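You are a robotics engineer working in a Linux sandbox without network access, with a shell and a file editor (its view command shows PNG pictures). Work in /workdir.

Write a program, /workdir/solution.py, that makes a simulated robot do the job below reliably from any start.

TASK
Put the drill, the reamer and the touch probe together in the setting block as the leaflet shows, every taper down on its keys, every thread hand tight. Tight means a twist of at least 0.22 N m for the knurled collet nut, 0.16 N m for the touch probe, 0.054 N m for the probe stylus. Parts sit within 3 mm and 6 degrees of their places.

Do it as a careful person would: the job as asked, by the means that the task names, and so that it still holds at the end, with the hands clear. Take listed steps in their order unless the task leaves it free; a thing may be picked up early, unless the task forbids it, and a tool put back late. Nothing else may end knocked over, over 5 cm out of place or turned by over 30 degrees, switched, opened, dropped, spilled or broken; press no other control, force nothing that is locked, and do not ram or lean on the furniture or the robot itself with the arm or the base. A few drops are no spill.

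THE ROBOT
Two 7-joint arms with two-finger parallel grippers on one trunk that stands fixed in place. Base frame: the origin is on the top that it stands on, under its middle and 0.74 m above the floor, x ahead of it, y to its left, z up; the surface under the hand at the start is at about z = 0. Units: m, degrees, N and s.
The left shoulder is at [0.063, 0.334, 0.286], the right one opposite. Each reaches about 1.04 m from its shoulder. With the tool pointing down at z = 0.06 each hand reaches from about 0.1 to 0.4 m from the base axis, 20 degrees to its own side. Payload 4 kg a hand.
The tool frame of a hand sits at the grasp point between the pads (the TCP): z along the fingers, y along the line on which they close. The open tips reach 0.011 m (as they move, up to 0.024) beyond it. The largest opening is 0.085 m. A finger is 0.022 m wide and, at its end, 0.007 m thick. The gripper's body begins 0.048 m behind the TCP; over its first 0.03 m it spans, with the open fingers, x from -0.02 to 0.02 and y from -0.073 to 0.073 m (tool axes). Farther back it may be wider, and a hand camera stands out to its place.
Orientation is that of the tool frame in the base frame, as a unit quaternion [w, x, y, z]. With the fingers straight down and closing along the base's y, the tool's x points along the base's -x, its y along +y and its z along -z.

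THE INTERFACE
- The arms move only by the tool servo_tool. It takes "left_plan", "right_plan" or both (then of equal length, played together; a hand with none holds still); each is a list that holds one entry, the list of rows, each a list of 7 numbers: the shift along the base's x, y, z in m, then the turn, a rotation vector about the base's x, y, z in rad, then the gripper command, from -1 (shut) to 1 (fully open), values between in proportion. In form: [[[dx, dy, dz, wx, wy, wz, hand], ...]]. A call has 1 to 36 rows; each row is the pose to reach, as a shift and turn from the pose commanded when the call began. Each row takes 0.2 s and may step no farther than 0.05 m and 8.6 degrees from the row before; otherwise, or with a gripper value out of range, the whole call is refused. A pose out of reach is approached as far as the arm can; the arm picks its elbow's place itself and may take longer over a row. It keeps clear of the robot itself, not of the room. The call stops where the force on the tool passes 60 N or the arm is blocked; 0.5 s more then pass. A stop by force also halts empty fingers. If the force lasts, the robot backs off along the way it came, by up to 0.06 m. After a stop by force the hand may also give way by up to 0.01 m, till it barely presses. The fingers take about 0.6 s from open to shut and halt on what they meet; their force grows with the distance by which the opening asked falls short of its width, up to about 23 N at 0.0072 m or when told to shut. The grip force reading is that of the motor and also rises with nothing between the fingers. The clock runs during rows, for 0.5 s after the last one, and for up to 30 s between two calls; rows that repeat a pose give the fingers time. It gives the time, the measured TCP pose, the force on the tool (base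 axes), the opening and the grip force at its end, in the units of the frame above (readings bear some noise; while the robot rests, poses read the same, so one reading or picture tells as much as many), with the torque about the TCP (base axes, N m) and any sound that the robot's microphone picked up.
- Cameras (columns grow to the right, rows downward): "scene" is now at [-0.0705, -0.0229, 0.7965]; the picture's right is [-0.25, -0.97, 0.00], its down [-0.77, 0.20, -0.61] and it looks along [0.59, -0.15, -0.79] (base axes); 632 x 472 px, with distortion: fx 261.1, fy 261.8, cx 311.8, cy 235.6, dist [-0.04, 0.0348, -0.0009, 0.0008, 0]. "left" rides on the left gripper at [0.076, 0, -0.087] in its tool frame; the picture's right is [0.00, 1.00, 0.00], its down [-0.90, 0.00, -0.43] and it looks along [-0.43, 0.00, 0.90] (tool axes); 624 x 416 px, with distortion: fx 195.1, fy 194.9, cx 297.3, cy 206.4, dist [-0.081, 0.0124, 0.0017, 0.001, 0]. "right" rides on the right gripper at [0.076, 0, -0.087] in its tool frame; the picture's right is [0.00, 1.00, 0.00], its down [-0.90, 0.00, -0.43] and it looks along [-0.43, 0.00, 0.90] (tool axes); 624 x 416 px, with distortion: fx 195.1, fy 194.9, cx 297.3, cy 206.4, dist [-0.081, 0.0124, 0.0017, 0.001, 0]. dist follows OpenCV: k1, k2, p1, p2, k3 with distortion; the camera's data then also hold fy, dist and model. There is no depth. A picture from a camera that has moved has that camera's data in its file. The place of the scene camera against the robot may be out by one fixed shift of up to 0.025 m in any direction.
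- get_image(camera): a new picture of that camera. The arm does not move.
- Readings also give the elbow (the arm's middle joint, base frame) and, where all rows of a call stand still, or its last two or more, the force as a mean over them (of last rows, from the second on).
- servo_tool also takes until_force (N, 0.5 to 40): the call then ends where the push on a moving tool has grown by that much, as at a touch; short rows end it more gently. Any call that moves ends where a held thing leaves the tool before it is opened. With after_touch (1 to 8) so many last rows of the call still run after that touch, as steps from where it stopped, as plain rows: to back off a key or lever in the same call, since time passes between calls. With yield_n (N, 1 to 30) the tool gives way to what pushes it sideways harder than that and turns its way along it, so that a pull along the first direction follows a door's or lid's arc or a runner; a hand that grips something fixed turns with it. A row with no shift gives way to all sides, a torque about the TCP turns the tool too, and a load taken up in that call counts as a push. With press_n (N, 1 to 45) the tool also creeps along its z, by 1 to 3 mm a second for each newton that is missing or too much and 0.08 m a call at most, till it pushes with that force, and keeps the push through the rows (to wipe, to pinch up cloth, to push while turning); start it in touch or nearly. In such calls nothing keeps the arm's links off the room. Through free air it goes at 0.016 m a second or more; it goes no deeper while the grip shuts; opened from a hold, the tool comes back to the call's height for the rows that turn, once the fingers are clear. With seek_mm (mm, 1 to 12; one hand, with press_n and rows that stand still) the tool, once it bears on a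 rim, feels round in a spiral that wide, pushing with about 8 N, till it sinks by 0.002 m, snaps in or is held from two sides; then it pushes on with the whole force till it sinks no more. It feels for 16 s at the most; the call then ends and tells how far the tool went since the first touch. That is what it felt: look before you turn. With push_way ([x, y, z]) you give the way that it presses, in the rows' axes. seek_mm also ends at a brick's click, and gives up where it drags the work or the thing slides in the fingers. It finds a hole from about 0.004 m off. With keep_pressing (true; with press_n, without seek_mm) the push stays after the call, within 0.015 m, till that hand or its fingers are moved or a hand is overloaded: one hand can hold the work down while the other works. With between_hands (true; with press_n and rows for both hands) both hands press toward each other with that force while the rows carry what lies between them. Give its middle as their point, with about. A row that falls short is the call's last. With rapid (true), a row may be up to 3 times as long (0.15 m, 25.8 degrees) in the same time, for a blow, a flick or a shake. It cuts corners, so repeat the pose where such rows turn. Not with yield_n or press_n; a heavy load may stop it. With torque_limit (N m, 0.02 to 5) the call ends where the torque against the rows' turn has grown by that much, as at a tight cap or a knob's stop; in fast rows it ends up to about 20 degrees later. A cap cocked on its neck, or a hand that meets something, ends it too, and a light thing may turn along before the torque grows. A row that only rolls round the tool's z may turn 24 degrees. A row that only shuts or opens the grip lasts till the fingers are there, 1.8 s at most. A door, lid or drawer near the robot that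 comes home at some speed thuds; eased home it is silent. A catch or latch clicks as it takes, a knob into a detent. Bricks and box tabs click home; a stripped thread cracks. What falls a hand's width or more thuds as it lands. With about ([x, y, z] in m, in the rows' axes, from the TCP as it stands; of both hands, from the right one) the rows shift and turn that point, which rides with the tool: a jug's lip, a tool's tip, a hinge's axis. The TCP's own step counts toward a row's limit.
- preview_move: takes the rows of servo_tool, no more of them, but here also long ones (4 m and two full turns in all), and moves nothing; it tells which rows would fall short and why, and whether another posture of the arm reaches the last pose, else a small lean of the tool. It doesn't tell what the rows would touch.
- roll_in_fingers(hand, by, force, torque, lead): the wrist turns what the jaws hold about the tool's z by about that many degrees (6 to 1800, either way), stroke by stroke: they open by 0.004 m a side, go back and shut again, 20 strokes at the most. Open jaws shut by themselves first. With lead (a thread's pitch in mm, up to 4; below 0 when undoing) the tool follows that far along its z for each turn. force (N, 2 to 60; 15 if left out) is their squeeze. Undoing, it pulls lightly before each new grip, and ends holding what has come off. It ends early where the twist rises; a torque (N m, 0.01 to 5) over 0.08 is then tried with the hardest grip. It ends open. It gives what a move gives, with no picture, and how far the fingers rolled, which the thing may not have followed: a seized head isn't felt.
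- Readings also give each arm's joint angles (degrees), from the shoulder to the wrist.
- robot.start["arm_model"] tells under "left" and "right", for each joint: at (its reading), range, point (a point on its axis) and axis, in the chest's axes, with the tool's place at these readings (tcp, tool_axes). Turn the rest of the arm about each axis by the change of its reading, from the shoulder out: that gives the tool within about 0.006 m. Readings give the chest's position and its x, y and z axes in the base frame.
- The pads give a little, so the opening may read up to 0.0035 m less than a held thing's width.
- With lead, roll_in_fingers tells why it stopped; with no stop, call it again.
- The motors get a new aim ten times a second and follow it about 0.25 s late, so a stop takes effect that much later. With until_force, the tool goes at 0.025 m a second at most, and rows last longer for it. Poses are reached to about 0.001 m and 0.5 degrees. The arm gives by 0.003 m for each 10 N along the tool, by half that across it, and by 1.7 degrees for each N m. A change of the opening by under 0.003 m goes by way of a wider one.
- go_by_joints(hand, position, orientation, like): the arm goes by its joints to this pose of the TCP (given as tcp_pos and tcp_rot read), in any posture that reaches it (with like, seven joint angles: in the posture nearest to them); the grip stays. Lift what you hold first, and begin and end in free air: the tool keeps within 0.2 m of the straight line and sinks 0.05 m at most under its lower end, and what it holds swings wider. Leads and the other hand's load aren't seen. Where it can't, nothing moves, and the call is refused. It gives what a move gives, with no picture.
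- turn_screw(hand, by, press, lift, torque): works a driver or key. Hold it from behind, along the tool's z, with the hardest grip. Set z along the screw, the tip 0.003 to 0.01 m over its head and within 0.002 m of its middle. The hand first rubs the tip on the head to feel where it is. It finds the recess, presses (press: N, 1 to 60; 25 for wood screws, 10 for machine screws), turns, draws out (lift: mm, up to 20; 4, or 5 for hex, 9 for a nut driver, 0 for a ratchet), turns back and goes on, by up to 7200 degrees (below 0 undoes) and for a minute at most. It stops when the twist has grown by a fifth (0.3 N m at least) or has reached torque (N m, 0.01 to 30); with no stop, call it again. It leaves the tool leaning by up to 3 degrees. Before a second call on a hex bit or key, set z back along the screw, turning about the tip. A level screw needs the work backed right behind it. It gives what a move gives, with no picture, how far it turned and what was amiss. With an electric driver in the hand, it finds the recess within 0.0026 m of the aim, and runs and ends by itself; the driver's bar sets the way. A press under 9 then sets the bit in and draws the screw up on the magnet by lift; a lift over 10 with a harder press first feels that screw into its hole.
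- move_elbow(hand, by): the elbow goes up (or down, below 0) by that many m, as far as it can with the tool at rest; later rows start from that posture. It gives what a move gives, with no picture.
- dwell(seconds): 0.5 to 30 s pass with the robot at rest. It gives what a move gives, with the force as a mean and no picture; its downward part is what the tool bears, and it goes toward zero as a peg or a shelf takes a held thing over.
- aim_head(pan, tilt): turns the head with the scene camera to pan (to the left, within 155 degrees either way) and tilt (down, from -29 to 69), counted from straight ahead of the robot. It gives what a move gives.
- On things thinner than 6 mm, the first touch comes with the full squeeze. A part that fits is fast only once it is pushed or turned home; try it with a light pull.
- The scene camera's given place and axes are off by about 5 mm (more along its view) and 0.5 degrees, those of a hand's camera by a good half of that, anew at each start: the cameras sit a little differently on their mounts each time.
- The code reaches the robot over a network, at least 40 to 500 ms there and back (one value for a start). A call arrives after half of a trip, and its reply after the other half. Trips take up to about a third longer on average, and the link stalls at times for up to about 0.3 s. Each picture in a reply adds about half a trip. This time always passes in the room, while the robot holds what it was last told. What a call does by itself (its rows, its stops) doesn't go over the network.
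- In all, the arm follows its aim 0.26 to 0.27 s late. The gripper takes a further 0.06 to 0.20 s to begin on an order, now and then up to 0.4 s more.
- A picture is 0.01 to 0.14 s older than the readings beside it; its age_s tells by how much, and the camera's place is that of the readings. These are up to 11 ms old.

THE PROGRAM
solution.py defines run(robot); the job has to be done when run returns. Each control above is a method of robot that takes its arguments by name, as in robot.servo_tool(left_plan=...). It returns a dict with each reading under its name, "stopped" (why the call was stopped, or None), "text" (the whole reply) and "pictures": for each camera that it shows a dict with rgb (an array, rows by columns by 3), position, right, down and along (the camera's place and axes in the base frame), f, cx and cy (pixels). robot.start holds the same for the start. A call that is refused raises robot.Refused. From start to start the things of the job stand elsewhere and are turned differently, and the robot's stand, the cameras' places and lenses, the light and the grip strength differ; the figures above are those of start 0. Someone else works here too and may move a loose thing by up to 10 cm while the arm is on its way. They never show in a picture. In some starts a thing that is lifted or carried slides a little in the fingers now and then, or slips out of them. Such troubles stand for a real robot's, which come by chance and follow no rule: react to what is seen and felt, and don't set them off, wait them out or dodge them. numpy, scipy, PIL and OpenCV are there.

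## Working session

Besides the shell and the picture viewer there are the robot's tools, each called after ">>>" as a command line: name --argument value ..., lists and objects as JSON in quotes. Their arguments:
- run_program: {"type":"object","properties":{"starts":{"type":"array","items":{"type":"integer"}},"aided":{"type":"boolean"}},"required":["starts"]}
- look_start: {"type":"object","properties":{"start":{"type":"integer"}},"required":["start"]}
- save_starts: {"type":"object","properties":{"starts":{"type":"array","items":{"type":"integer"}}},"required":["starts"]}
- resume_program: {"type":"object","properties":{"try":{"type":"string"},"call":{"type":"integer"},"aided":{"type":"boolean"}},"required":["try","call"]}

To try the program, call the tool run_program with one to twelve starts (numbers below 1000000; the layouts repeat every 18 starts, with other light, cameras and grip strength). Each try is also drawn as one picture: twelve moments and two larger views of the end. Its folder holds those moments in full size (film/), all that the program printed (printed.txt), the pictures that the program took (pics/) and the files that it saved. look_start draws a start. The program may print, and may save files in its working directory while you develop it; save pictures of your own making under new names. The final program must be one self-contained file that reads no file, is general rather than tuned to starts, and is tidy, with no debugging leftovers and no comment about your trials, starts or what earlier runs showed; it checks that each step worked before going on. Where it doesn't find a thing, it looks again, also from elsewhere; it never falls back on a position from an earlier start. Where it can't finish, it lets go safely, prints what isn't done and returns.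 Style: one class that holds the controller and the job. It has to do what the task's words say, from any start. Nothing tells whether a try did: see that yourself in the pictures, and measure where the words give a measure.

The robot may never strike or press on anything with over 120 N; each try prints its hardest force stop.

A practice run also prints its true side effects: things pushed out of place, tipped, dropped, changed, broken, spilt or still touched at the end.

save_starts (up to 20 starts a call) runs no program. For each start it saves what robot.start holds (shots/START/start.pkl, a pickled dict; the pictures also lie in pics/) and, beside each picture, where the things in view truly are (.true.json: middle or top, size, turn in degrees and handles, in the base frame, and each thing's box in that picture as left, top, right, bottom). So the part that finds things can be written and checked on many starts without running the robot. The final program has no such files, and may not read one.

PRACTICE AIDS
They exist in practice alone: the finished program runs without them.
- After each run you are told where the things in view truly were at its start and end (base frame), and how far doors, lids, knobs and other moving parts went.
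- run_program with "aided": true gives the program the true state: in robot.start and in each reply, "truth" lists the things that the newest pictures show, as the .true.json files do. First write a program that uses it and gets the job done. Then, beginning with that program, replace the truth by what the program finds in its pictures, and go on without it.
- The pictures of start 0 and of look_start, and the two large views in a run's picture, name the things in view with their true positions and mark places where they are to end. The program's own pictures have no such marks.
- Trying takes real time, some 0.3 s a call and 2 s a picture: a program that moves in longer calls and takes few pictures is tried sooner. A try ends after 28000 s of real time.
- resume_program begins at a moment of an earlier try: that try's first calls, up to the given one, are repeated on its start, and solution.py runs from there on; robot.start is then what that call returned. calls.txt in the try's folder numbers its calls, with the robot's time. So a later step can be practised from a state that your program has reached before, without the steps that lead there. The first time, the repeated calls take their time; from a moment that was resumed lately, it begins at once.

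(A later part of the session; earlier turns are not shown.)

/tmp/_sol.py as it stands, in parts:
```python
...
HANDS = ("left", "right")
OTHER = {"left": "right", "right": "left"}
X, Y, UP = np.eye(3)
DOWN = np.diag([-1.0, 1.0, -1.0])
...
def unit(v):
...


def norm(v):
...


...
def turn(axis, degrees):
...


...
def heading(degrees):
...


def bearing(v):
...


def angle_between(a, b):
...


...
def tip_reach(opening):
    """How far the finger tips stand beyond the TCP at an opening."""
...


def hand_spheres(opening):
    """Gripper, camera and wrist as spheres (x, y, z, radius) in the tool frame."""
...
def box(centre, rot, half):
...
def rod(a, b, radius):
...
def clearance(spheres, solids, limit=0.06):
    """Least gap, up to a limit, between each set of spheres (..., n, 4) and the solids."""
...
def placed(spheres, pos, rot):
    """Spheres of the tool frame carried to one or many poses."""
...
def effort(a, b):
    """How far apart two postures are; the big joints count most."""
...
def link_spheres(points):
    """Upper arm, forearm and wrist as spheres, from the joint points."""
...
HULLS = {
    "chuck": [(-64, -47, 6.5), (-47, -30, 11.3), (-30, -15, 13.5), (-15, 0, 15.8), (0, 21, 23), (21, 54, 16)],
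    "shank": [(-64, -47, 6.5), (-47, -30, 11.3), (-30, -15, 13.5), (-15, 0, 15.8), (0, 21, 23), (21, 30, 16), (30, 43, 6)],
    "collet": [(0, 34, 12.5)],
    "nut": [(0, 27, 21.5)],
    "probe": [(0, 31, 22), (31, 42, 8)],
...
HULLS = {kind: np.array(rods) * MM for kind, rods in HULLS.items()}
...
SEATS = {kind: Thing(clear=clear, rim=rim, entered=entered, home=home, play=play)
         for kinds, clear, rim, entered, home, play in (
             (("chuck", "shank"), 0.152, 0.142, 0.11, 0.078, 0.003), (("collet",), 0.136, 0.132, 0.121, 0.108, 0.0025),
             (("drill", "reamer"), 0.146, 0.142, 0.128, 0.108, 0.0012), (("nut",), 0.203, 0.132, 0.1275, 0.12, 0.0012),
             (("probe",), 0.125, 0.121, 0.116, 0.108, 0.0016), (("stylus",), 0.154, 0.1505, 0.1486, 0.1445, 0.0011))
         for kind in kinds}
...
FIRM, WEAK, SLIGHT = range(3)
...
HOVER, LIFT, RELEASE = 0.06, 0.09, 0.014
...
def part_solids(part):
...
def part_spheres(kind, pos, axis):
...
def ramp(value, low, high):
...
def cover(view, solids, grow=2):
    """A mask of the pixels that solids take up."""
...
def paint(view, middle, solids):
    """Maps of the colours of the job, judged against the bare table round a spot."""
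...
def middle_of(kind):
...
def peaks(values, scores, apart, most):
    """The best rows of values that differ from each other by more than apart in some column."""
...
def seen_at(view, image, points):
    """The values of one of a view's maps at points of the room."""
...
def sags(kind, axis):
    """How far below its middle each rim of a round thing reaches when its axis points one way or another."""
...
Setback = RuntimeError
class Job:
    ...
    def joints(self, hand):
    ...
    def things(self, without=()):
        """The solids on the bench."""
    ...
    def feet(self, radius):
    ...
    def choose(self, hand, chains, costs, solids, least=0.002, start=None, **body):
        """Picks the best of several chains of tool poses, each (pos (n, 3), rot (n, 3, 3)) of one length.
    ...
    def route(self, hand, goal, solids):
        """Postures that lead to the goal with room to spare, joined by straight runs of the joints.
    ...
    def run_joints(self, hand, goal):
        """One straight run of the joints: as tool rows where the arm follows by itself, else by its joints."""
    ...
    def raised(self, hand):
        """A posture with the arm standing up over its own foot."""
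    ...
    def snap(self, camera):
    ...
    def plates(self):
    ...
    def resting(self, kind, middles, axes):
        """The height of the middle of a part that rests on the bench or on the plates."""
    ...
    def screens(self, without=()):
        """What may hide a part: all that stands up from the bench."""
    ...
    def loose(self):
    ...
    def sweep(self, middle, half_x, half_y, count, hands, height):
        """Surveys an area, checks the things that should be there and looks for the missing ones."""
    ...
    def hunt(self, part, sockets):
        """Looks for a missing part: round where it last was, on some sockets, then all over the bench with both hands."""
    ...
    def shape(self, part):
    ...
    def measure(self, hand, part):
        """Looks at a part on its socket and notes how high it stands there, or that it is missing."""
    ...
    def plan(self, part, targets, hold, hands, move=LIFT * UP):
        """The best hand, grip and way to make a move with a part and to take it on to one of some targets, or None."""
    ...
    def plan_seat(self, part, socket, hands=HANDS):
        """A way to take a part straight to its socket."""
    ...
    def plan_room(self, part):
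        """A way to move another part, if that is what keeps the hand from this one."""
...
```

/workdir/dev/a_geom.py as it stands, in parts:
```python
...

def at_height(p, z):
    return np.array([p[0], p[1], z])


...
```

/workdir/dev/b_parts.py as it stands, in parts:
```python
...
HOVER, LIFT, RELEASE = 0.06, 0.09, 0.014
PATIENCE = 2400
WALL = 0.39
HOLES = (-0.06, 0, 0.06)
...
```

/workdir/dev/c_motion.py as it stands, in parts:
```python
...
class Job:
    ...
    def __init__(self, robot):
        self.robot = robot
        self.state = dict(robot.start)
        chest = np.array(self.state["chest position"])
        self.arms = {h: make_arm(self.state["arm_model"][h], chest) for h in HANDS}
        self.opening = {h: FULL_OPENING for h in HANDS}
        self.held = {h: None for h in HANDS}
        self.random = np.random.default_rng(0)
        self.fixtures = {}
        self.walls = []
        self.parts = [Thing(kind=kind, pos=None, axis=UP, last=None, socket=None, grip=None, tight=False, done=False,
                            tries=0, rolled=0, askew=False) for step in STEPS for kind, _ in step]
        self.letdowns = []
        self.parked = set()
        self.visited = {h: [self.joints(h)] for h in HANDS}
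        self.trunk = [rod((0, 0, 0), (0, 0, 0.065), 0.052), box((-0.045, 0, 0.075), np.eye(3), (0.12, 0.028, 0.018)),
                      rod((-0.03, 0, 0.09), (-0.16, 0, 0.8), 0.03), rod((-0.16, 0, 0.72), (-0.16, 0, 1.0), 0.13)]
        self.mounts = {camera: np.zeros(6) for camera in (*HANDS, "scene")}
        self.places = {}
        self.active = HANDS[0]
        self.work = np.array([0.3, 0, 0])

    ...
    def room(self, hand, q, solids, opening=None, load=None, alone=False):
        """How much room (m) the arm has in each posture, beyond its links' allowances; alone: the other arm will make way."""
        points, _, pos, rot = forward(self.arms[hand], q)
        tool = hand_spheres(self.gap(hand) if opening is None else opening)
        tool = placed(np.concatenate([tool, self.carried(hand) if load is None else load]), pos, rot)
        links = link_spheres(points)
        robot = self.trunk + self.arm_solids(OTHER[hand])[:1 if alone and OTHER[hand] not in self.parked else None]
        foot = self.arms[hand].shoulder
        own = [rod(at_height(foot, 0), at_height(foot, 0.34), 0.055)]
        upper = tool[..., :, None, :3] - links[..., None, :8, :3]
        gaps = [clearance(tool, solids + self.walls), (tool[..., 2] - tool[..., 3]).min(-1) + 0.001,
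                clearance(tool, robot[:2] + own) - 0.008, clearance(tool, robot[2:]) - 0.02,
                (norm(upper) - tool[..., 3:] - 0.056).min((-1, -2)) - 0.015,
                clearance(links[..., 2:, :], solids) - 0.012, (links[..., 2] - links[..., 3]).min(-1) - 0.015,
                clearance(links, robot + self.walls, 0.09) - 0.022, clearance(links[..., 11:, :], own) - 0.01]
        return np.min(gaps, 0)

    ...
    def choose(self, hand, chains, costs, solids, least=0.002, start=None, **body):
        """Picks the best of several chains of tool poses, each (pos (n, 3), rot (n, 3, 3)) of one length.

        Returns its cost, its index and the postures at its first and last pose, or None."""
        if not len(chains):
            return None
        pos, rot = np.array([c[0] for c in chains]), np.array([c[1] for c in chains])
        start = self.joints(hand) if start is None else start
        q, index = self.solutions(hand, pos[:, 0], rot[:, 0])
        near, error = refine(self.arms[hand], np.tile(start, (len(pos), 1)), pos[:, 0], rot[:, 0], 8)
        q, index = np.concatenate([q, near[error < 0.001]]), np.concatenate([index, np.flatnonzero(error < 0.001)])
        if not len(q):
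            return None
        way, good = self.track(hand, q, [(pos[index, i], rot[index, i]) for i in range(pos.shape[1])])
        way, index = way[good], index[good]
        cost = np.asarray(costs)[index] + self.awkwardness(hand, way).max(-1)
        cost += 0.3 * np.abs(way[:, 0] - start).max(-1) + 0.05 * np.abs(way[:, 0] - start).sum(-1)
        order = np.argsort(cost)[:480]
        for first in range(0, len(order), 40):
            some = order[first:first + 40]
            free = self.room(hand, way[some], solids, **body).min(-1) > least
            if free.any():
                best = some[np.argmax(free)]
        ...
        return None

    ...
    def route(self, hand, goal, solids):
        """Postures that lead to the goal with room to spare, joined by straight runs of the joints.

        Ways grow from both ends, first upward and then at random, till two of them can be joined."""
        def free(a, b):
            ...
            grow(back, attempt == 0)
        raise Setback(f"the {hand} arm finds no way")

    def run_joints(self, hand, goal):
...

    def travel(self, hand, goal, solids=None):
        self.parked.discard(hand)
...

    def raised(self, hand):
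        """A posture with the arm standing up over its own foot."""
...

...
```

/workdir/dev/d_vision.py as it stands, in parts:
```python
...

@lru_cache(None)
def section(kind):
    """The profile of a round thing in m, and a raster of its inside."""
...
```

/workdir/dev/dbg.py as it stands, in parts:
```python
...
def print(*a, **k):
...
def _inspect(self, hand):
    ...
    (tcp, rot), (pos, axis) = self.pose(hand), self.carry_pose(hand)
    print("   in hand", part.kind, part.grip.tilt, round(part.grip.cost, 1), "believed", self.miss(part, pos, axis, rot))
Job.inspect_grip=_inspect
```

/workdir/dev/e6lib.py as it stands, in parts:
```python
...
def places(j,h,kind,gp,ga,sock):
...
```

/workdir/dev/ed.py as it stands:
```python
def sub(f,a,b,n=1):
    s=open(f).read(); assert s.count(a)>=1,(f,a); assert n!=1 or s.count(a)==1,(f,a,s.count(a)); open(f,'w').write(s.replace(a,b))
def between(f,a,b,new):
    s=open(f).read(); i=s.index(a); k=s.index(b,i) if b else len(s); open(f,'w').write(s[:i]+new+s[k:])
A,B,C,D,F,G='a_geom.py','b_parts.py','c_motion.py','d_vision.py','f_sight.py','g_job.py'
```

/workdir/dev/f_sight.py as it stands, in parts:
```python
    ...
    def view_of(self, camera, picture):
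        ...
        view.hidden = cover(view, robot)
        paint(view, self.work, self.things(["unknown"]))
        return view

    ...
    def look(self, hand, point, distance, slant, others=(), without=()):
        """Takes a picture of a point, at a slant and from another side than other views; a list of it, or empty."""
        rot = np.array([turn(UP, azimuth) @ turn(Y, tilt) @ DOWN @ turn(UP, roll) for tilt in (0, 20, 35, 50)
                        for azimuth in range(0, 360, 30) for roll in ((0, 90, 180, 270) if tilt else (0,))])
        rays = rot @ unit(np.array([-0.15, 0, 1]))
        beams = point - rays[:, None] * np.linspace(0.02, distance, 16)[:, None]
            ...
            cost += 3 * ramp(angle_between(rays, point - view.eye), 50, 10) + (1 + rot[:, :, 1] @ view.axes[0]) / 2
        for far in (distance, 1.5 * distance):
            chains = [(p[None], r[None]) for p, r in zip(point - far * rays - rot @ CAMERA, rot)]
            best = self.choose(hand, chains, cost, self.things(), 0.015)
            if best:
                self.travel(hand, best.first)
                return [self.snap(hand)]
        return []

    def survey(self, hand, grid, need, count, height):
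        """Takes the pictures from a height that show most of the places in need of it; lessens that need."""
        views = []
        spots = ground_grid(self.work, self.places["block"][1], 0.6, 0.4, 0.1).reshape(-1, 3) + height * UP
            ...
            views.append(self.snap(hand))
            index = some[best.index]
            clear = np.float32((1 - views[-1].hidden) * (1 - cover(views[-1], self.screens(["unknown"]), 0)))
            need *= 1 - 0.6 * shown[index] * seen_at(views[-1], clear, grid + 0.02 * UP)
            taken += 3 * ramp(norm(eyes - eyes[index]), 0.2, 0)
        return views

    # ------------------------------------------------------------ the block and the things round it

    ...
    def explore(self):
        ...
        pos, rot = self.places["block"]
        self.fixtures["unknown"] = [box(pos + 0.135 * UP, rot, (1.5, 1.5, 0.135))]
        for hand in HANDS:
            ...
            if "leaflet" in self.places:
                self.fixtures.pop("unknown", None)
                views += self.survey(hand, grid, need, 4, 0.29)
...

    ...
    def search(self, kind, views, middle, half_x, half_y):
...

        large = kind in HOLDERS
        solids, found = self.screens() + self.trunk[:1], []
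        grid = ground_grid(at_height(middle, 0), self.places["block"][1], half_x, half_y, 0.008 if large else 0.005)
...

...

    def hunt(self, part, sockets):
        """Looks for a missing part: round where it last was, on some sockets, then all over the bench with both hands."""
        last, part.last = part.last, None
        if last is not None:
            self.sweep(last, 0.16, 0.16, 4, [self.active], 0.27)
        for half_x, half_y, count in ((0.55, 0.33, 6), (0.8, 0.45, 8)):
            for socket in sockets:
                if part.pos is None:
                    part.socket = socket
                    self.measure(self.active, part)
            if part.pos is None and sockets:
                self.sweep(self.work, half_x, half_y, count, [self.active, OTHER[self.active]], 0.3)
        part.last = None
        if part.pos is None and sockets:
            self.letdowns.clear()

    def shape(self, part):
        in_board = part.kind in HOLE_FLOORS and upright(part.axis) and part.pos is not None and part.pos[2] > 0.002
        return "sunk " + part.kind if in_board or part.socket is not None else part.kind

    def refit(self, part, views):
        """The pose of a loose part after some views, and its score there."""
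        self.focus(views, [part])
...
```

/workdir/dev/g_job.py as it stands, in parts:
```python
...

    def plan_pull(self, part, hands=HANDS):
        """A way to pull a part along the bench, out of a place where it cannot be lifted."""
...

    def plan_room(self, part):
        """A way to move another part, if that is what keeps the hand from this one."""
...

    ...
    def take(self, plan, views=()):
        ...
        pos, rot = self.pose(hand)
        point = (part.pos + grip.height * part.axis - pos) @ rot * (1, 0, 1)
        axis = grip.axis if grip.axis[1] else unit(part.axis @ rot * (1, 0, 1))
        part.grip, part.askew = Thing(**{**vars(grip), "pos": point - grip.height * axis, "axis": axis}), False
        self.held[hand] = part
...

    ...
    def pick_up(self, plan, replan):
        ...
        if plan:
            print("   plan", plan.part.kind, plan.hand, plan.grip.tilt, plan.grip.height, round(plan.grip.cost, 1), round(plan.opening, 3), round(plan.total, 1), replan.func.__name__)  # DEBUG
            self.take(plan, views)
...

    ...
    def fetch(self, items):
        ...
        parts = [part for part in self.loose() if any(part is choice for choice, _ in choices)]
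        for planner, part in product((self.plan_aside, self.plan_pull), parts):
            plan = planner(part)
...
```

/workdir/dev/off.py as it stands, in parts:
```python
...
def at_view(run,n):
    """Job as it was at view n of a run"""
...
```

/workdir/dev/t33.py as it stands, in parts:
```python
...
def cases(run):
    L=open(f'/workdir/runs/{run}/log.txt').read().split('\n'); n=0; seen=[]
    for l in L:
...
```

View /workdir/view/a.png

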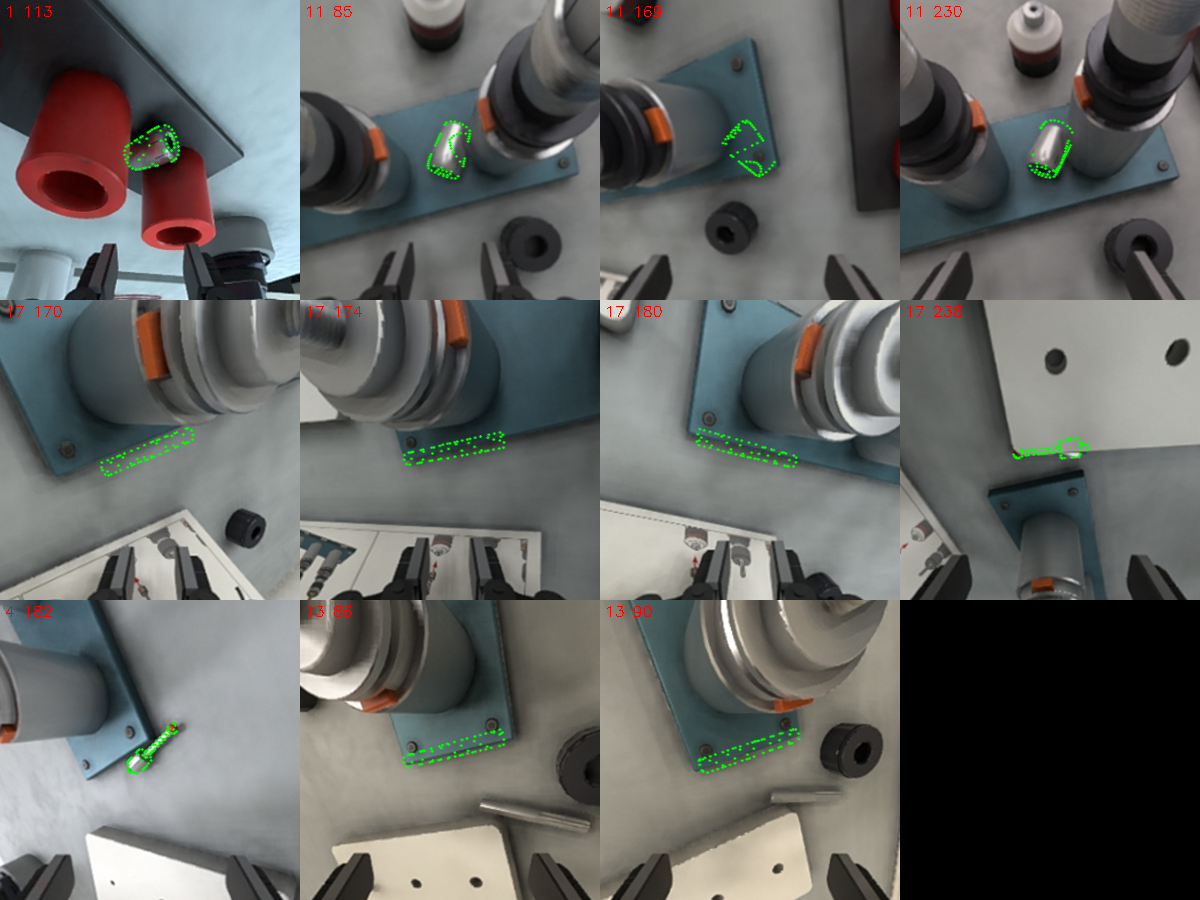

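```bash
cd /workdir/dev; cat > /tmp/p5.py <<'EOF'
from ed import *
# unknown things
sub(C,"        self.walls = []\n","        self.walls = []\n        self.unknown = []\n")
sub(C,"        links = link_spheres(points)\n","        links, solids = link_spheres(points), solids + self.unknown\n")
sub(F,'paint(view, self.work, self.things(["unknown"]))','paint(view, self.work, self.things())')
sub(F,'self.screens(["unknown"])','self.screens()')
sub(F,'self.fixtures["unknown"] = [box','self.unknown = [box')
sub(F,'self.fixtures.pop("unknown", None)','self.unknown = []',2)
between(F,"    def hunt(self","    def shape(self",'''    def hunt(self, part, sockets):
        """Looks for a missing part: round where it last was, on some sockets, then all over the bench with both hands."""
        last, part.last = part.last, None
        level, hull = SEATS[part.kind].entered, HULLS[part.kind]
        self.unknown = [rod(self.socket(s, 0), self.socket(s, level + hull[-1, 1]), hull[:, 2].max()) for s in sockets]
        try:
            if last is not None:
                self.sweep(last, 0.16, 0.16, 4, [self.active], 0.27)
            for half_x, half_y, count in ((0.55, 0.33, 6), (0.8, 0.45, 8)):
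                for socket in sockets:
                    if part.pos is None:
                        part.socket, part.pos, part.axis = socket, self.socket(socket, level), UP
                        self.measure(self.active, part)
                if part.pos is None and sockets:
                    self.sweep(self.work, half_x, half_y, count, [self.active, OTHER[self.active]], 0.3)
        finally:
            self.unknown = []
        part.last = None
        if part.pos is None and sockets:
            self.letdowns.clear()

''')
# attitudes
sub(A,'''def at_height(p, z):''','''def attitudes(tilts):
    """Tool axes that lean from straight down by some angles, to all sides and rolled all round."""
    return np.array([turn(UP, azimuth) @ turn(Y, tilt) @ DOWN @ turn(UP, roll) for tilt in tilts
                     for azimuth in range(0, 360, 30) for roll in ((0, 90, 180, 270) if tilt else (0,))])


def at_height(p, z):''')
between(F,"        rot = np.array([turn(UP, azimuth) @ turn(Y, tilt)","        rays = rot","        rot = attitudes((0, 20, 35, 50))\n")
between(G,"    def plan_pull(self","    def plan_room(self",'''    def ways_out(self, part, apart, most):
        """Straight moves along the bench that bring a part into the open, best first."""
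        moves = np.array([length * heading(angle) for length in (0.025, 0.045, 0.07, 0.1) for angle in range(0, 360, 6)])
        body = part_spheres(part.kind, part.pos + 0.002 * UP, part.axis)
        way = placed(body, np.linspace(0 * moves, moves, 12), np.eye(3))
        walls = [box(centre + UP * (half[2] - 0.002), rot, 2 * half * (0.5, 0.5, 1)) for _, centre, rot, half in self.plates()
                 if centre[2] + half[2] > (body[:, 2] - body[:, 3]).min() + 0.002]
        gap = clearance(way, self.screens([part]) + walls + self.trunk + self.walls + self.feet(0.06), 0.07)
        gain = 30 * (gap[-1] - gap[0]) + 0.5 * np.abs(unit(moves) @ part.axis) - 9 * (gap.min(0) < min(gap[0, 0], 0) - 0.002)
        gain += self.random.uniform(-0.1, 0, len(moves))
        return peaks(moves[gain > 0], gain[gain > 0], apart, most)

    def plan_pull(self, part, hands=HANDS):
        """A way to pull a part along the bench, out of a place where it cannot be lifted."""
        return next(filter(None, (self.plan(part, [], SLIGHT, hands, move) for move in self.ways_out(part, 0.029, 5))), None)

    def plan_push(self, part, hands=HANDS):
        """A way to push a part out of a place where it cannot be gripped, with the shut fingers behind it."""
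        others, shut, axes = self.things([part]), hand_spheres(0), attitudes((0, 20, 40, 60, 75))
        fingers = shut[shut[:, 2] > -0.015]
        middle = part.pos + middle_of(part.kind) * part.axis
        for move in self.ways_out(part, 0.008, 80):
            frame, options = turn(UP, bearing(move)), []
            rot = frame @ axes
            lowest = placed(fingers, np.zeros(3), rot)[..., 2:] @ (1, -1)
            for aside, sink in product((0, -0.007, 0.007), (sags(part.kind, part.axis).max() - 0.002, 0)):
                pos = (middle + aside * frame[:, 1] - tip_reach(0) * rot[:, :, 2]) * (1, 1, 0)
                pos[:, 2] = middle[2] - sink - lowest.min(-1)
                way = pos[:, None] - np.arange(0, 0.09, 0.003)[:, None] * frame[:, 0]
                gap = clearance(placed(fingers, way, rot[:, None]), part_solids(part), 0.005)
                behind = np.minimum(gap.shape[1] - np.argmax(gap[:, ::-1] < 0.003, 1), gap.shape[1] - 1)
                start = way[np.arange(len(way)), behind]
                end = start + move + 0.004 * frame[:, 0]
                chains = np.stack([start - back * rot[:, :, 2] for back in (HOVER, 0.03, 0.012)]
                                  + list(np.linspace(start, end, 6)) + [end - HOVER * rot[:, :, 2]], 1)
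                hand = placed(shut, chains, rot[:, None])
                room = clearance(hand, others + self.walls, 0.01).min(-1)
                good = (gap.min(1) < -0.001) & (room > -0.0005) & (clearance(hand[:, :4], part_solids(part), 0.005).min(-1) > 0.002)
                options += [(chain, np.array([r] * len(chain)), 2 - 200 * g + 100 * abs(aside) + r[2, 2] + (sink == 0))
                            for chain, r, g in zip(chains[good], rot[good], room[good])]
            for hand in sorted(hands, key=lambda hand: hand != self.active):
                best = self.choose(hand, options, [cost for _, _, cost in options], others, -0.0005, opening=0,
                                   load=np.zeros((0, 4)), alone=True)
                if best:
                    chain, (rot, *_), _ = options[best.index]
                    grip = Thing(kind=part.kind, pos=(part.pos - chain[3]) @ rot, axis=part.axis @ rot, height=0, width=0, tilt=90,
                                 hold=SLIGHT, cost=0)
                    return Thing(**vars(best), part=part, hand=hand, grip=grip, opening=0, rot=rot, move=chain[-2] - chain[3],
                                 targets=[], total=best.cost)
        return None

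''')
sub(G,"product((self.plan_aside, self.plan_pull), parts)","product((self.plan_aside, self.plan_pull, self.plan_push), parts)")
EOF
PYTHONPATH=. python /tmp/p5.py; cat > t34.py <<'EOF'
from t33 import *
def describe(j,pl):
    R=j.places['block'][1]
    return f"{pl.hand[0]} w{pl.grip.width*1000:.0f} t{pl.grip.tilt} lean{angle_between(pl.rot[:,2],-UP):.0f} move{(pl.move@R*1000).round().astype(int).tolist()} c{pl.total:.1f}" if pl else None
if __name__=='__main__':
 for run,n,kind in (('028_start1',113,'collet'),('028_start11',85,'collet'),('028_start17',238,'stylus'),('028_start4',182,'stylus')):
    j=at_view(run,n); p=[p for p in j.loose() if p.kind==kind][0]; j.parked={OTHER[j.active]}
    for _ in range(3):
        t=time.process_time(); pl=j.plan_push(p); print(run,kind,'push',describe(j,pl),round(time.process_time()-t,1),flush=True)
        if not pl: break
        p.pos=p.pos+pl.move-0.004*unit(pl.move); m=p.pos+middle_of(kind)*p.axis; p.pos[2]+=j.resting(kind,m[None],p.axis[None])[0]-m[2]
        pl=j.plan(p,[],WEAK,HANDS) or j.plan_pull(p); print('    then',describe(j,pl),flush=True)
        if pl: break
EOF
timeout 570 python t34.py
```

```text
028_start1 collet push None 64.9
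028_start11 collet push r w0 t90 lean40 move[8, -48, 0] c1.4 31.0
    then r w25 t75 lean30 move[0, 0, 90] c12.1
028_start17 stylus push r w0 t90 lean20 move[-13, -47, 0] c2.1 37.1
    then None
028_start17 stylus push r w0 t90 lean20 move[3, 49, 0] c5.4 55.1
    then None
028_start17 stylus push r w0 t90 lean20 move[-47, -93, 0] c2.9 2.3
    then r w13 t90 lean1 move[0, 0, 90] c2.3
028_start4 stylus push r w0 t90 lean40 move[37, 64, 0] c3.7 2.4
    then r w13 t90 lean0 move[0, 0, 90] c2.2
```

```bash
cd /workdir/dev; cat > /tmp/p6.py <<'EOF'
from ed import *
between(G,"    def plan_push(self","    def plan_room(self",'''    def plan_push(self, part, hands=HANDS):
        """A way to push a part out of a place where it cannot be gripped, with the shut fingers behind it."""
        others, shut = self.things([part]), hand_spheres(0)
        for move in self.ways_out(part, 0.008, 120):
            pos, rot, costs = push_poses(part, unit(move), others + self.walls)
            move = move + 0.005 * unit(move)
            way = np.stack([pos - back * rot[:, :, 2] for back in (HOVER, 0.03, 0.012)]
                           + [pos + share * move for share in np.linspace(0, 1, 7)] + [pos + move - HOVER * rot[:, :, 2]], 1)
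            spheres = placed(shut, way, rot[:, None])
            gap = clearance(spheres, others + self.walls, 0.008).min(-1)
            good = (gap > -0.0005) & (clearance(spheres[:, :4], part_solids(part), 0.008).min(-1) > 0.001)
            chains = [(p, np.array([r] * len(p))) for p, r in zip(way[good], rot[good])]
            for hand in sorted(hands, key=lambda hand: hand != self.active):
                best = self.choose(hand, chains, (costs - 200 * gap)[good], others, -0.0005, opening=0, load=np.zeros((0, 4)), alone=True)
                if best:
                    pos, rot = pos[good][best.index], rot[good][best.index]
                    grip = Thing(kind=part.kind, pos=(part.pos - pos) @ rot, axis=part.axis @ rot, height=0, width=0, tilt=90)
                    return Thing(**vars(best), part=part, hand=hand, grip=grip, opening=0, rot=rot, move=move, targets=[])
        return None

''')
open(B,'a').write('''

def push_poses(part, ahead, solids):
    """The poses of the tool with its shut fingers close behind a part and off the solids, and what each costs."""
    shut, body, frame = hand_spheres(0), part_spheres(part.kind, part.pos, part.axis), turn(UP, bearing(ahead))
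    aside, sink, rot = map(np.array, zip(*product((0, -0.007, 0.007), (1, 0), frame @ attitudes((0, 20, 40, 60, 75)))))
    pos = part.pos + middle_of(part.kind) * part.axis + aside[:, None] * frame[:, 1]
    pos -= tip_reach(0) * rot[:, :, 2] * (1, 1, 0)
    fingers = placed(shut[shut[:, 2] > -0.015], pos, rot)
    drop = (fingers[..., 2] - fingers[..., 3]).min(-1) - pos[:, 2] + sink * (sags(part.kind, part.axis).max() - 0.002)
    apart = (fingers[:, :, None, :3] - drop[:, None, None, None] * UP - body[:, :3]) @ frame
    reach = (fingers[:, :, None, 3] + body[:, 3]) ** 2 - norm(apart[..., 1:]) ** 2
    back = np.where(reach > 0, apart[..., 0] + np.sqrt(np.abs(reach)), -1).max((1, 2)) + 0.003 + 0.15 * body[:, 3].max()
    pos -= drop[:, None] * UP + back[:, None] * ahead
    keep = (reach.max((1, 2)) > 0.003 ** 2) & (clearance(placed(shut, pos, rot), solids, 0.001) > -0.0005)
    return pos[keep], rot[keep], (100 * np.abs(aside) - sink + rot[:, 2, 2])[keep]
''')
sub(A,"def attitudes(tilts):","@lru_cache(None)\ndef attitudes(tilts):")
sub(G,'''round(plan.grip.cost, 1), round(plan.opening, 3), round(plan.total, 1), replan.func.__name__)''','''round(getattr(plan.grip, "cost", 0), 1), round(plan.opening, 3), round(plan.cost, 1), replan.func.__name__)''')
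sub('dbg.py',"round(part.grip.cost, 1)","round(getattr(part.grip,'cost',0), 1)")
sub('t34.py',"pl.total","pl.cost")
EOF
PYTHONPATH=. python /tmp/p6.py; timeout 570 python t34.py; cat > /tmp/q.py <<'EOF'
from t33 import *
j=at_view('028_start1',113); p=[p for p in j.loose() if p.kind=='collet'][0]; c,R=j.places['carrier']
print(((p.pos+0.017*p.axis-c)@R).round(4),(p.axis@R).round(2),'socket0',((j.socket(0,0)-c)@R).round(3),'robot',((0-c)@R).round(3))
print([(m@R*1000).round().astype(int)[:2].tolist() for m in j.ways_out(p,0.008,120)])
EOF
PYTHONPATH=. python /tmp/q.py
```

```text
028_start1 collet push None 12.7
028_start11 collet push r w0 t90 lean40 move[8, -49, 0] c-1.5 4.2
    then l w25 t90 lean17 move[0, 0, 90] c5.6
028_start17 stylus push r w0 t90 lean20 move[8, 49, 0] c-0.3 4.1
    then r w5 t90 lean1 move[1, 25, 0] c0.7
028_start4 stylus push r w0 t90 lean40 move[38, 65, 0] c0.5 0.3
    then r w13 t90 lean0 move[0, 0, 90] c0.6Traceback (most recent call last):
  File "/tmp/q.py", line 1, in <module>
    from t33 import *
  File "/workdir/dev/t33.py", line 1, in <module>
    from off import *
  File "/workdir/dev/off.py", line 3, in <module>
    from vlib import load,sheet,pickle,json,glob
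  File "/workdir/dev/vlib.py", line 1, in <module>
    import numpy as np, cv2, pickle, json, glob, sys
ModuleNotFoundError: No module named 'cv2'
```

```bash
cd /workdir/dev; cp /tmp/q.py q.py; python q.py
```

```text
[ 0.007  -0.0433  0.0191] [ 0.96 -0.2   0.19] socket0 [0.164 0.009 0.   ] robot [-0.043 -0.245  0.   ]
[[-100, 1], [-99, 11], [-98, 22], [-95, 32], [70, -8], [70, 7], [95, -32], [66, -22], [-70, 8], [67, 21], [98, -22], [45, 4], [45, -5], [-66, 22], [61, 35], [-45, 5], [99, -11], [43, -14], [43, 14], [100, -1], [25, 2], [-24, 5], [-43, 14], [100, 10], [24, -8], [98, 20], [95, 30], [92, 40], [22, 12]]
```

```bash
cd /workdir/dev; cat > /tmp/p7.py <<'EOF'
from ed import *
sub(B,"product((0, -0.007, 0.007), (1, 0),","product(np.linspace(-0.007, 0.007, 7), (1, 0),")
sub(B,"solids, 0.001) > -0.0005)","solids, 0.001) > GRAZE)")
sub(B,"PATIENCE = 2400\n","GRAZE = -0.0015\nPATIENCE = 2400\n")
sub(G,"good = (gap > -0.0005) &","good = (gap > GRAZE) &")
sub(G,"others, -0.0005, opening=0,","others, GRAZE, opening=0,")
sub(G,"self.ways_out(part, 0.008, 120)","self.ways_out(part, 0.004, 120)")
sub(G,'''        point = (part.pos + grip.height * part.axis - pos) @ rot * (1, 0, 1)
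        axis = grip.axis if grip.axis[1] else unit(part.axis @ rot * (1, 0, 1))
''','''        point, axis = (part.pos + grip.height * part.axis - pos) @ rot, grip.axis
        if grip.width:
            point, axis = point * (1, 0, 1), axis if axis[1] else unit(part.axis @ rot * (1, 0, 1))
''')
EOF
PYTHONPATH=. python /tmp/p7.py; timeout 570 python t34.py
```

```text
028_start1 collet push r w0 t90 lean40 move[-19, 23, 0] c1.2 52.5
    then None
028_start1 collet push r w0 t90 lean40 move[21, -21, 0] c-1.6 60.3
    then None
028_start1 collet push None 40.7
028_start11 collet push r w0 t90 lean40 move[8, -49, 0] c-1.5 17.1
    then l w25 t90 lean17 move[0, 0, 90] c5.6
028_start17 stylus push r w0 t90 lean20 move[-8, -29, 0] c-0.9 21.0
    then None
028_start17 stylus push r w0 t90 lean20 move[12, 74, 0] c-0.5 23.6
    then r w5 t90 lean1 move[-6, 24, 0] c0.7
028_start4 stylus push r w0 t90 lean40 move[38, 65, 0] c0.1 0.9
    then r w13 t90 lean0 move[0, 0, 90] c0.6
```

```bash
cd /workdir/dev; cat > /tmp/p8.py <<'EOF'
from ed import *
between(G,"        gain = 30 * (gap[-1] - gap[0])","    def plan_pull(",'''        gain = 30 * (gap[-1] - gap[0]) + 2 * (norm(part.pos - self.work) - norm(part.pos + moves - self.work))
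        good = (gain > 0.06) & (gap.min(0) > min(gap[0, 0], 0) - 0.002)
        gain += 0.5 * np.abs(unit(moves) @ part.axis) + self.random.uniform(0, 0.1, len(moves))
        return peaks(moves[good], gain[good], apart, most)

''')
EOF
PYTHONPATH=. python /tmp/p8.py; for r in 1 11 17 4 13; do grep -B2 "finds no way" ../runs/028_start$r/log.txt | cut -c1-120 | sed -E 's/F\[.*//; s/^ +//' | tr '\n' '|' | sed 's/|--|/\n/g' | sed "s/^/$r: /" | cut -c1-260; echo; done
```

```text
1: review stylus 0.32|found collet 0.15 err [-475.7, 140.3, -7.5] tilt 84/83|SETBACK the right arm finds no way 
1: #594 t1671.4 r 9r [-94.8,-29.5,-17.5] 39d  -> [-356.6,159.6,87.0] |view 164 right|SETBACK the right arm finds no way 
1: found collet 0.14 err [-542.7, 31.9, -7.2] tilt 86/83|== 1721.6 4|SETBACK the right arm finds no way |== 1721.6 4|SETBACK the right arm finds no way |

11: #799 t2194.2 r 4r [1.0,-2.5,-55.8] 0d  -> [-30.2,141.3,213.6] |view 259 right|SETBACK the right arm finds no way 
11: #805 t2224.0 r go_by_joints  -> [9.1,-291.7,1320.7] |#806 t2228.1 r go_by_joints  -> [-275.2,-137.5,1168.8] |Not done (the right arm finds no way): collet on socket 2, drill on socket 1, reamer on socket 2, nut on socket 1, nut o|

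17: plan chuck left 55 0.012 2.4 0.066 8.1 plan_seat|#156 t398.1 l 2r [0.0,0.0,0.0] 0d  -> [123.9,-133.9,117.9] |SETBACK the left arm finds no way 
17: plan chuck left 55 0.012 2.4 0.066 8.4 plan_seat|#161 t431.9 l 2r [0.0,0.0,0.0] 0d  -> [75.3,-168.0,134.3] |SETBACK the left arm finds no way 
17: plan chuck left 55 0.012 2.4 0.066 8.1 plan_seat|#166 t464.5 l 2r [0.0,0.0,0.0] 0d  -> [123.7,-133.6,119.4] |SETBACK the left arm finds no way 
17: plan chuck left 55 0.012 2.4 0.066 8.4 plan_seat|#171 t500.1 l 2r [0.0,0.0,0.0] 0d  -> [73.5,-167.0,134.1] |SETBACK the left arm finds no way 
17: plan chuck left 55 0.012 2.4 0.066 8.2 plan_seat|#176 t536.8 l 2r [0.0,0.0,0.0] 0d  -> [145.3,-144.0,106.6] |SETBACK the left arm finds no way 
17: plan chuck left 55 0.012 2.4 0.066 8.4 plan_seat|#181 t572.4 l 2r [0.0,0.0,0.0] 0d  -> [74.7,-170.0,133.0] |SETBACK the left arm finds no way 
17: plan chuck left 55 0.012 2.4 0.066 8.2 plan_seat|#186 t610.5 l 2r [0.0,0.0,0.0] 0d  -> [104.6,-110.1,118.3] |SETBACK the left arm finds no way 
17: plan chuck left 55 0.012 2.4 0.066 8.2 plan_seat|#191 t646.1 l 2r [0.0,0.0,0.0] 0d  -> [79.5,-162.4,133.4] |SETBACK the left arm finds no way 
17: plan chuck left 55 0.012 2.4 0.066 8.4 plan_seat|#196 t685.9 l 2r [0.0,0.0,0.0] 0d  -> [75.1,-165.2,133.7] |SETBACK the left arm finds no way 
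17: plan chuck left 55 0.012 2.4 0.066 8.1 plan_seat|#202 t725.3 l 2r [0.0,0.0,0.0] 0d  -> [123.4,-134.0,118.1] |SETBACK the left arm finds no way 
17: plan chuck left 55 0.012 2.4 0.066 8.4 plan_seat|#207 t760.3 l 2r [0.0,0.0,0.0] 0d  -> [76.3,-167.8,135.2] |SETBACK the left arm finds no way 
17: plan chuck left 55 0.012 2.4 0.066 8.1 plan_seat|#212 t794.7 l 2r [0.0,0.0,0.0] 0d  -> [123.2,-134.7,118.3] |SETBACK the left arm finds no way 
17: #1164 t3492.7 r 3r [14.1,28.8,-4.8] 5d  -> [-68.7,179.2,212.1] |view 323 right|SETBACK the right arm finds no way 
17: #1275 t3806.8 r 4r [3.3,12.2,-64.0] 11d  -> [-76.4,171.2,211.7] |view 359 right|SETBACK the right arm finds no way |
```

```bash
cd /workdir/dev; cat > /tmp/p9.py <<'EOF'
from ed import *
sub(C,"        self.visited = {h: [self.joints(h)] for h in HANDS}\n","        self.visited = {h: [self.joints(h)] for h in HANDS}\n        self.dead_ends = {h: [] for h in HANDS}\n")
sub(C,"        order = np.argsort(cost)[:480]\n","        cost += sum(3 * ramp(effort(way[:, 0], end), 1.2, 0.5) for end in self.dead_ends[hand][-6:])\n        order = np.argsort(cost)[:480]\n")
sub(C,'''        """Postures that lead to the goal with room to spare, joined by straight runs of the joints.
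''','''        """Postures that lead to the goal with room to spare, joined by straight runs of the joints; none if it finds no way.
''')
sub(C,'''        raise Setback(f"the {hand} arm finds no way")
''','''        self.dead_ends[hand].append(goal)
        print("   no way", hand, np.degrees(ends).round(), end_room)  # DEBUG
        return []
''')
between(C,"    def travel(self","    def raised(",'''    def try_travel(self, hand, goal):
        way = self.route(hand, goal, self.things())
        for posture in way:
            self.parked.discard(hand)
            self.visited[hand].append(self.joints(hand))
            self.run_joints(hand, posture)
        return bool(way)

    def travel(self, hand, goal):
        if not self.try_travel(hand, goal):
            raise Setback(f"the {hand} arm finds no way")

''')
sub(F,'''        for far in (distance, 1.5 * distance):
''','''        for far in distance * np.array([1, 1.15, 1.5]):
''')
sub(F,'''            if best:
                self.travel(hand, best.first)
                return [self.snap(hand)]''','''            if best and self.try_travel(hand, best.first):
                return [self.snap(hand)]''')
sub(F,'''            self.travel(hand, best.first)
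            views.append(self.snap(hand))
            index = some[best.index]
            clear = np.float32((1 - views[-1].hidden) * (1 - cover(views[-1], self.screens(), 0)))
            need *= 1 - 0.6 * shown[index] * seen_at(views[-1], clear, grid + 0.02 * UP)
            taken += 3 * ramp(norm(eyes - eyes[index]), 0.2, 0)
''','''            index = some[best.index]
            taken += 3 * ramp(norm(eyes - eyes[index]), 0.2, 0)
            if self.try_travel(hand, best.first):
                views.append(self.snap(hand))
                clear = np.float32((1 - views[-1].hidden) * (1 - cover(views[-1], self.screens(), 0)))
                need *= 1 - 0.6 * shown[index] * seen_at(views[-1], clear, grid + 0.02 * UP)
''')
EOF
PYTHONPATH=. python /tmp/p9.py; grep -n "travel(" ?_*.py | cut -c1-110; cat > t35.py <<'EOF'
from t33 import *
run='028_start17'; L=open(f'/workdir/runs/{run}/log.txt').read(); n=int(L[:L.index('finds no way')].split('view ')[-1].split()[0])
j=at_view(run,n); j.parked={'right'}; p=min([p for p in j.loose() if p.kind=='chuck'],key=lambda p:norm(p.pos-[.056,-.156,0]))
print(n,p.pos,p.axis,np.degrees(j.joints('left')).round(),np.degrees(j.joints('right')).round())
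for _ in range(4):
    pl=j.plan_seat(p,1,['left']) or j.plan_seat(p,1)
    t=time.process_time(); j.state['left_opening']=pl.opening; r=j.route(pl.hand,pl.first,j.things()) if pl.hand=='left' else 'other'; print(pl.hand,pl.grip.tilt,round(pl.total,1),np.degrees(pl.first).round(),len(r),round(time.process_time()-t,1))
EOF
python t35.py
```

```text
c_motion.py:277:    def try_travel(self, hand, goal):
c_motion.py:285:    def travel(self, hand, goal):
c_motion.py:286:        if not self.try_travel(hand, goal):
c_motion.py:302:            self.travel(hand, self.raised(hand))
f_sight.py:37:            if best and self.try_travel(hand, best.first):
f_sight.py:62:            if self.try_travel(hand, best.first):
g_job.py:160:        self.travel(hand, plan.first)
g_job.py:206:        self.travel(hand, put.first)
45 [ 0.0667 -0.162   0.0234] [-0.6754 -0.7373 -0.0162] [ 76.  43.   4.  84. -17.  70.  56.] [ -60.  -12.    0.   25.    1.   30. -117.]
   no way left [[ 76.  43.   4.  84. -17.  70.  56.]
 [139.  70.  54.  68. -10.  79.  25.]] [0.0207 0.0314]
left 55 8.1 [139.  70.  54.  68. -10.  79.  25.] 0 18.3
left 55 9.2 [ 94.  73. -53.  65.  72. 110. -24.] 4 0.5
left 55 9.2 [ 94.  73. -53.  65.  72. 110. -24.] 4 3.1
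left 55 9.2 [ 94.  73. -53.  65.  72. 110. -24.] 3 1.3
```

```bash
cd /workdir/dev; ls; cat build.sh; cat final.sh; wc -l a_geom* b_parts* c_motion* d_vision* f_sight* g_job* h_run.txt; cat cfg_drop.py; cat e9.py; ls ../runs 2>/dev/null | tail -5; ls runs 2>/dev/null | tail
```

```text
a_geom.py
b_parts.py
bak1
brief.sh
build.sh
c_motion.py
cfg_drop.py
cfg_slide.py
d_vision.py
dbg.py
e1.py
e10.py
e2.py
e3.py
e4.py
e5.py
e6.py
e6lib.py
e7.py
e8.py
e9.py
ed.py
f_sight.py
fake.py
final.sh
g_job.py
h_run.txt
inj.py
k1.py
k2.py
moves.py
off.py
q.py
story.sh
t1.py
t10.py
t11.py
t12.py
t13.py
t14.py
t15.py
t16.py
t17.py
t18.py
t19.py
t2.py
t20.py
t21.py
t22.py
t23.py
t24.py
t25.py
t26.py
t27.py
t28.py
t29.py
t3.py
t30.py
t31.py
t32.py
t33.py
t34.py
t35.py
t4.py
t5.py
t6.py
t7.py
t8.py
t9.py
vlib.py
xlib.py
#!/bin/bash
cd /workdir/dev; cat a_geom.py b_parts.py d_vision.py c_motion.py f_sight.py $(ls g_job.py h_steps.py 2>/dev/null) "$@" > ../solution.py; python -c "import ast;ast.parse(open('/workdir/solution.py').read())"
#!/bin/bash
cd /workdir/dev; cat a_geom.py b_parts.py d_vision.py c_motion.py f_sight.py g_job.py h_run.txt | grep -v '# DEBUG' > ${1:-../solution.py}; python -c "import ast;ast.parse(open('${1:-/workdir/solution.py}').read())"
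   232 a_geom.py
   195 b_parts.py
   303 c_motion.py
   424 d_vision.py
   429 f_sight.py
   468 g_job.py
     4 h_run.txt
  2055 total

DROP=dict(chuck=.2,shank=.3,collet=.4,drill=.6,reamer=.6,nut=.5,probe=.7,stylus=1); SLID=(); PATIENCE=1600

def run(robot):
    j=Job(robot)
    t=time.process_time()
    try: j.work_through()
    except Exception: say(traceback.format_exc()[-700:])
    L=open('log.txt').read()
    say('done',sum(p.done for p in j.parts),'cpu',round(time.process_time()-t),'setbacks',L.count('SETBACK'),L.strip().split('\n')[-1][:200])
028_start14
028_start17
028_start4
028_start5
028_start8
```

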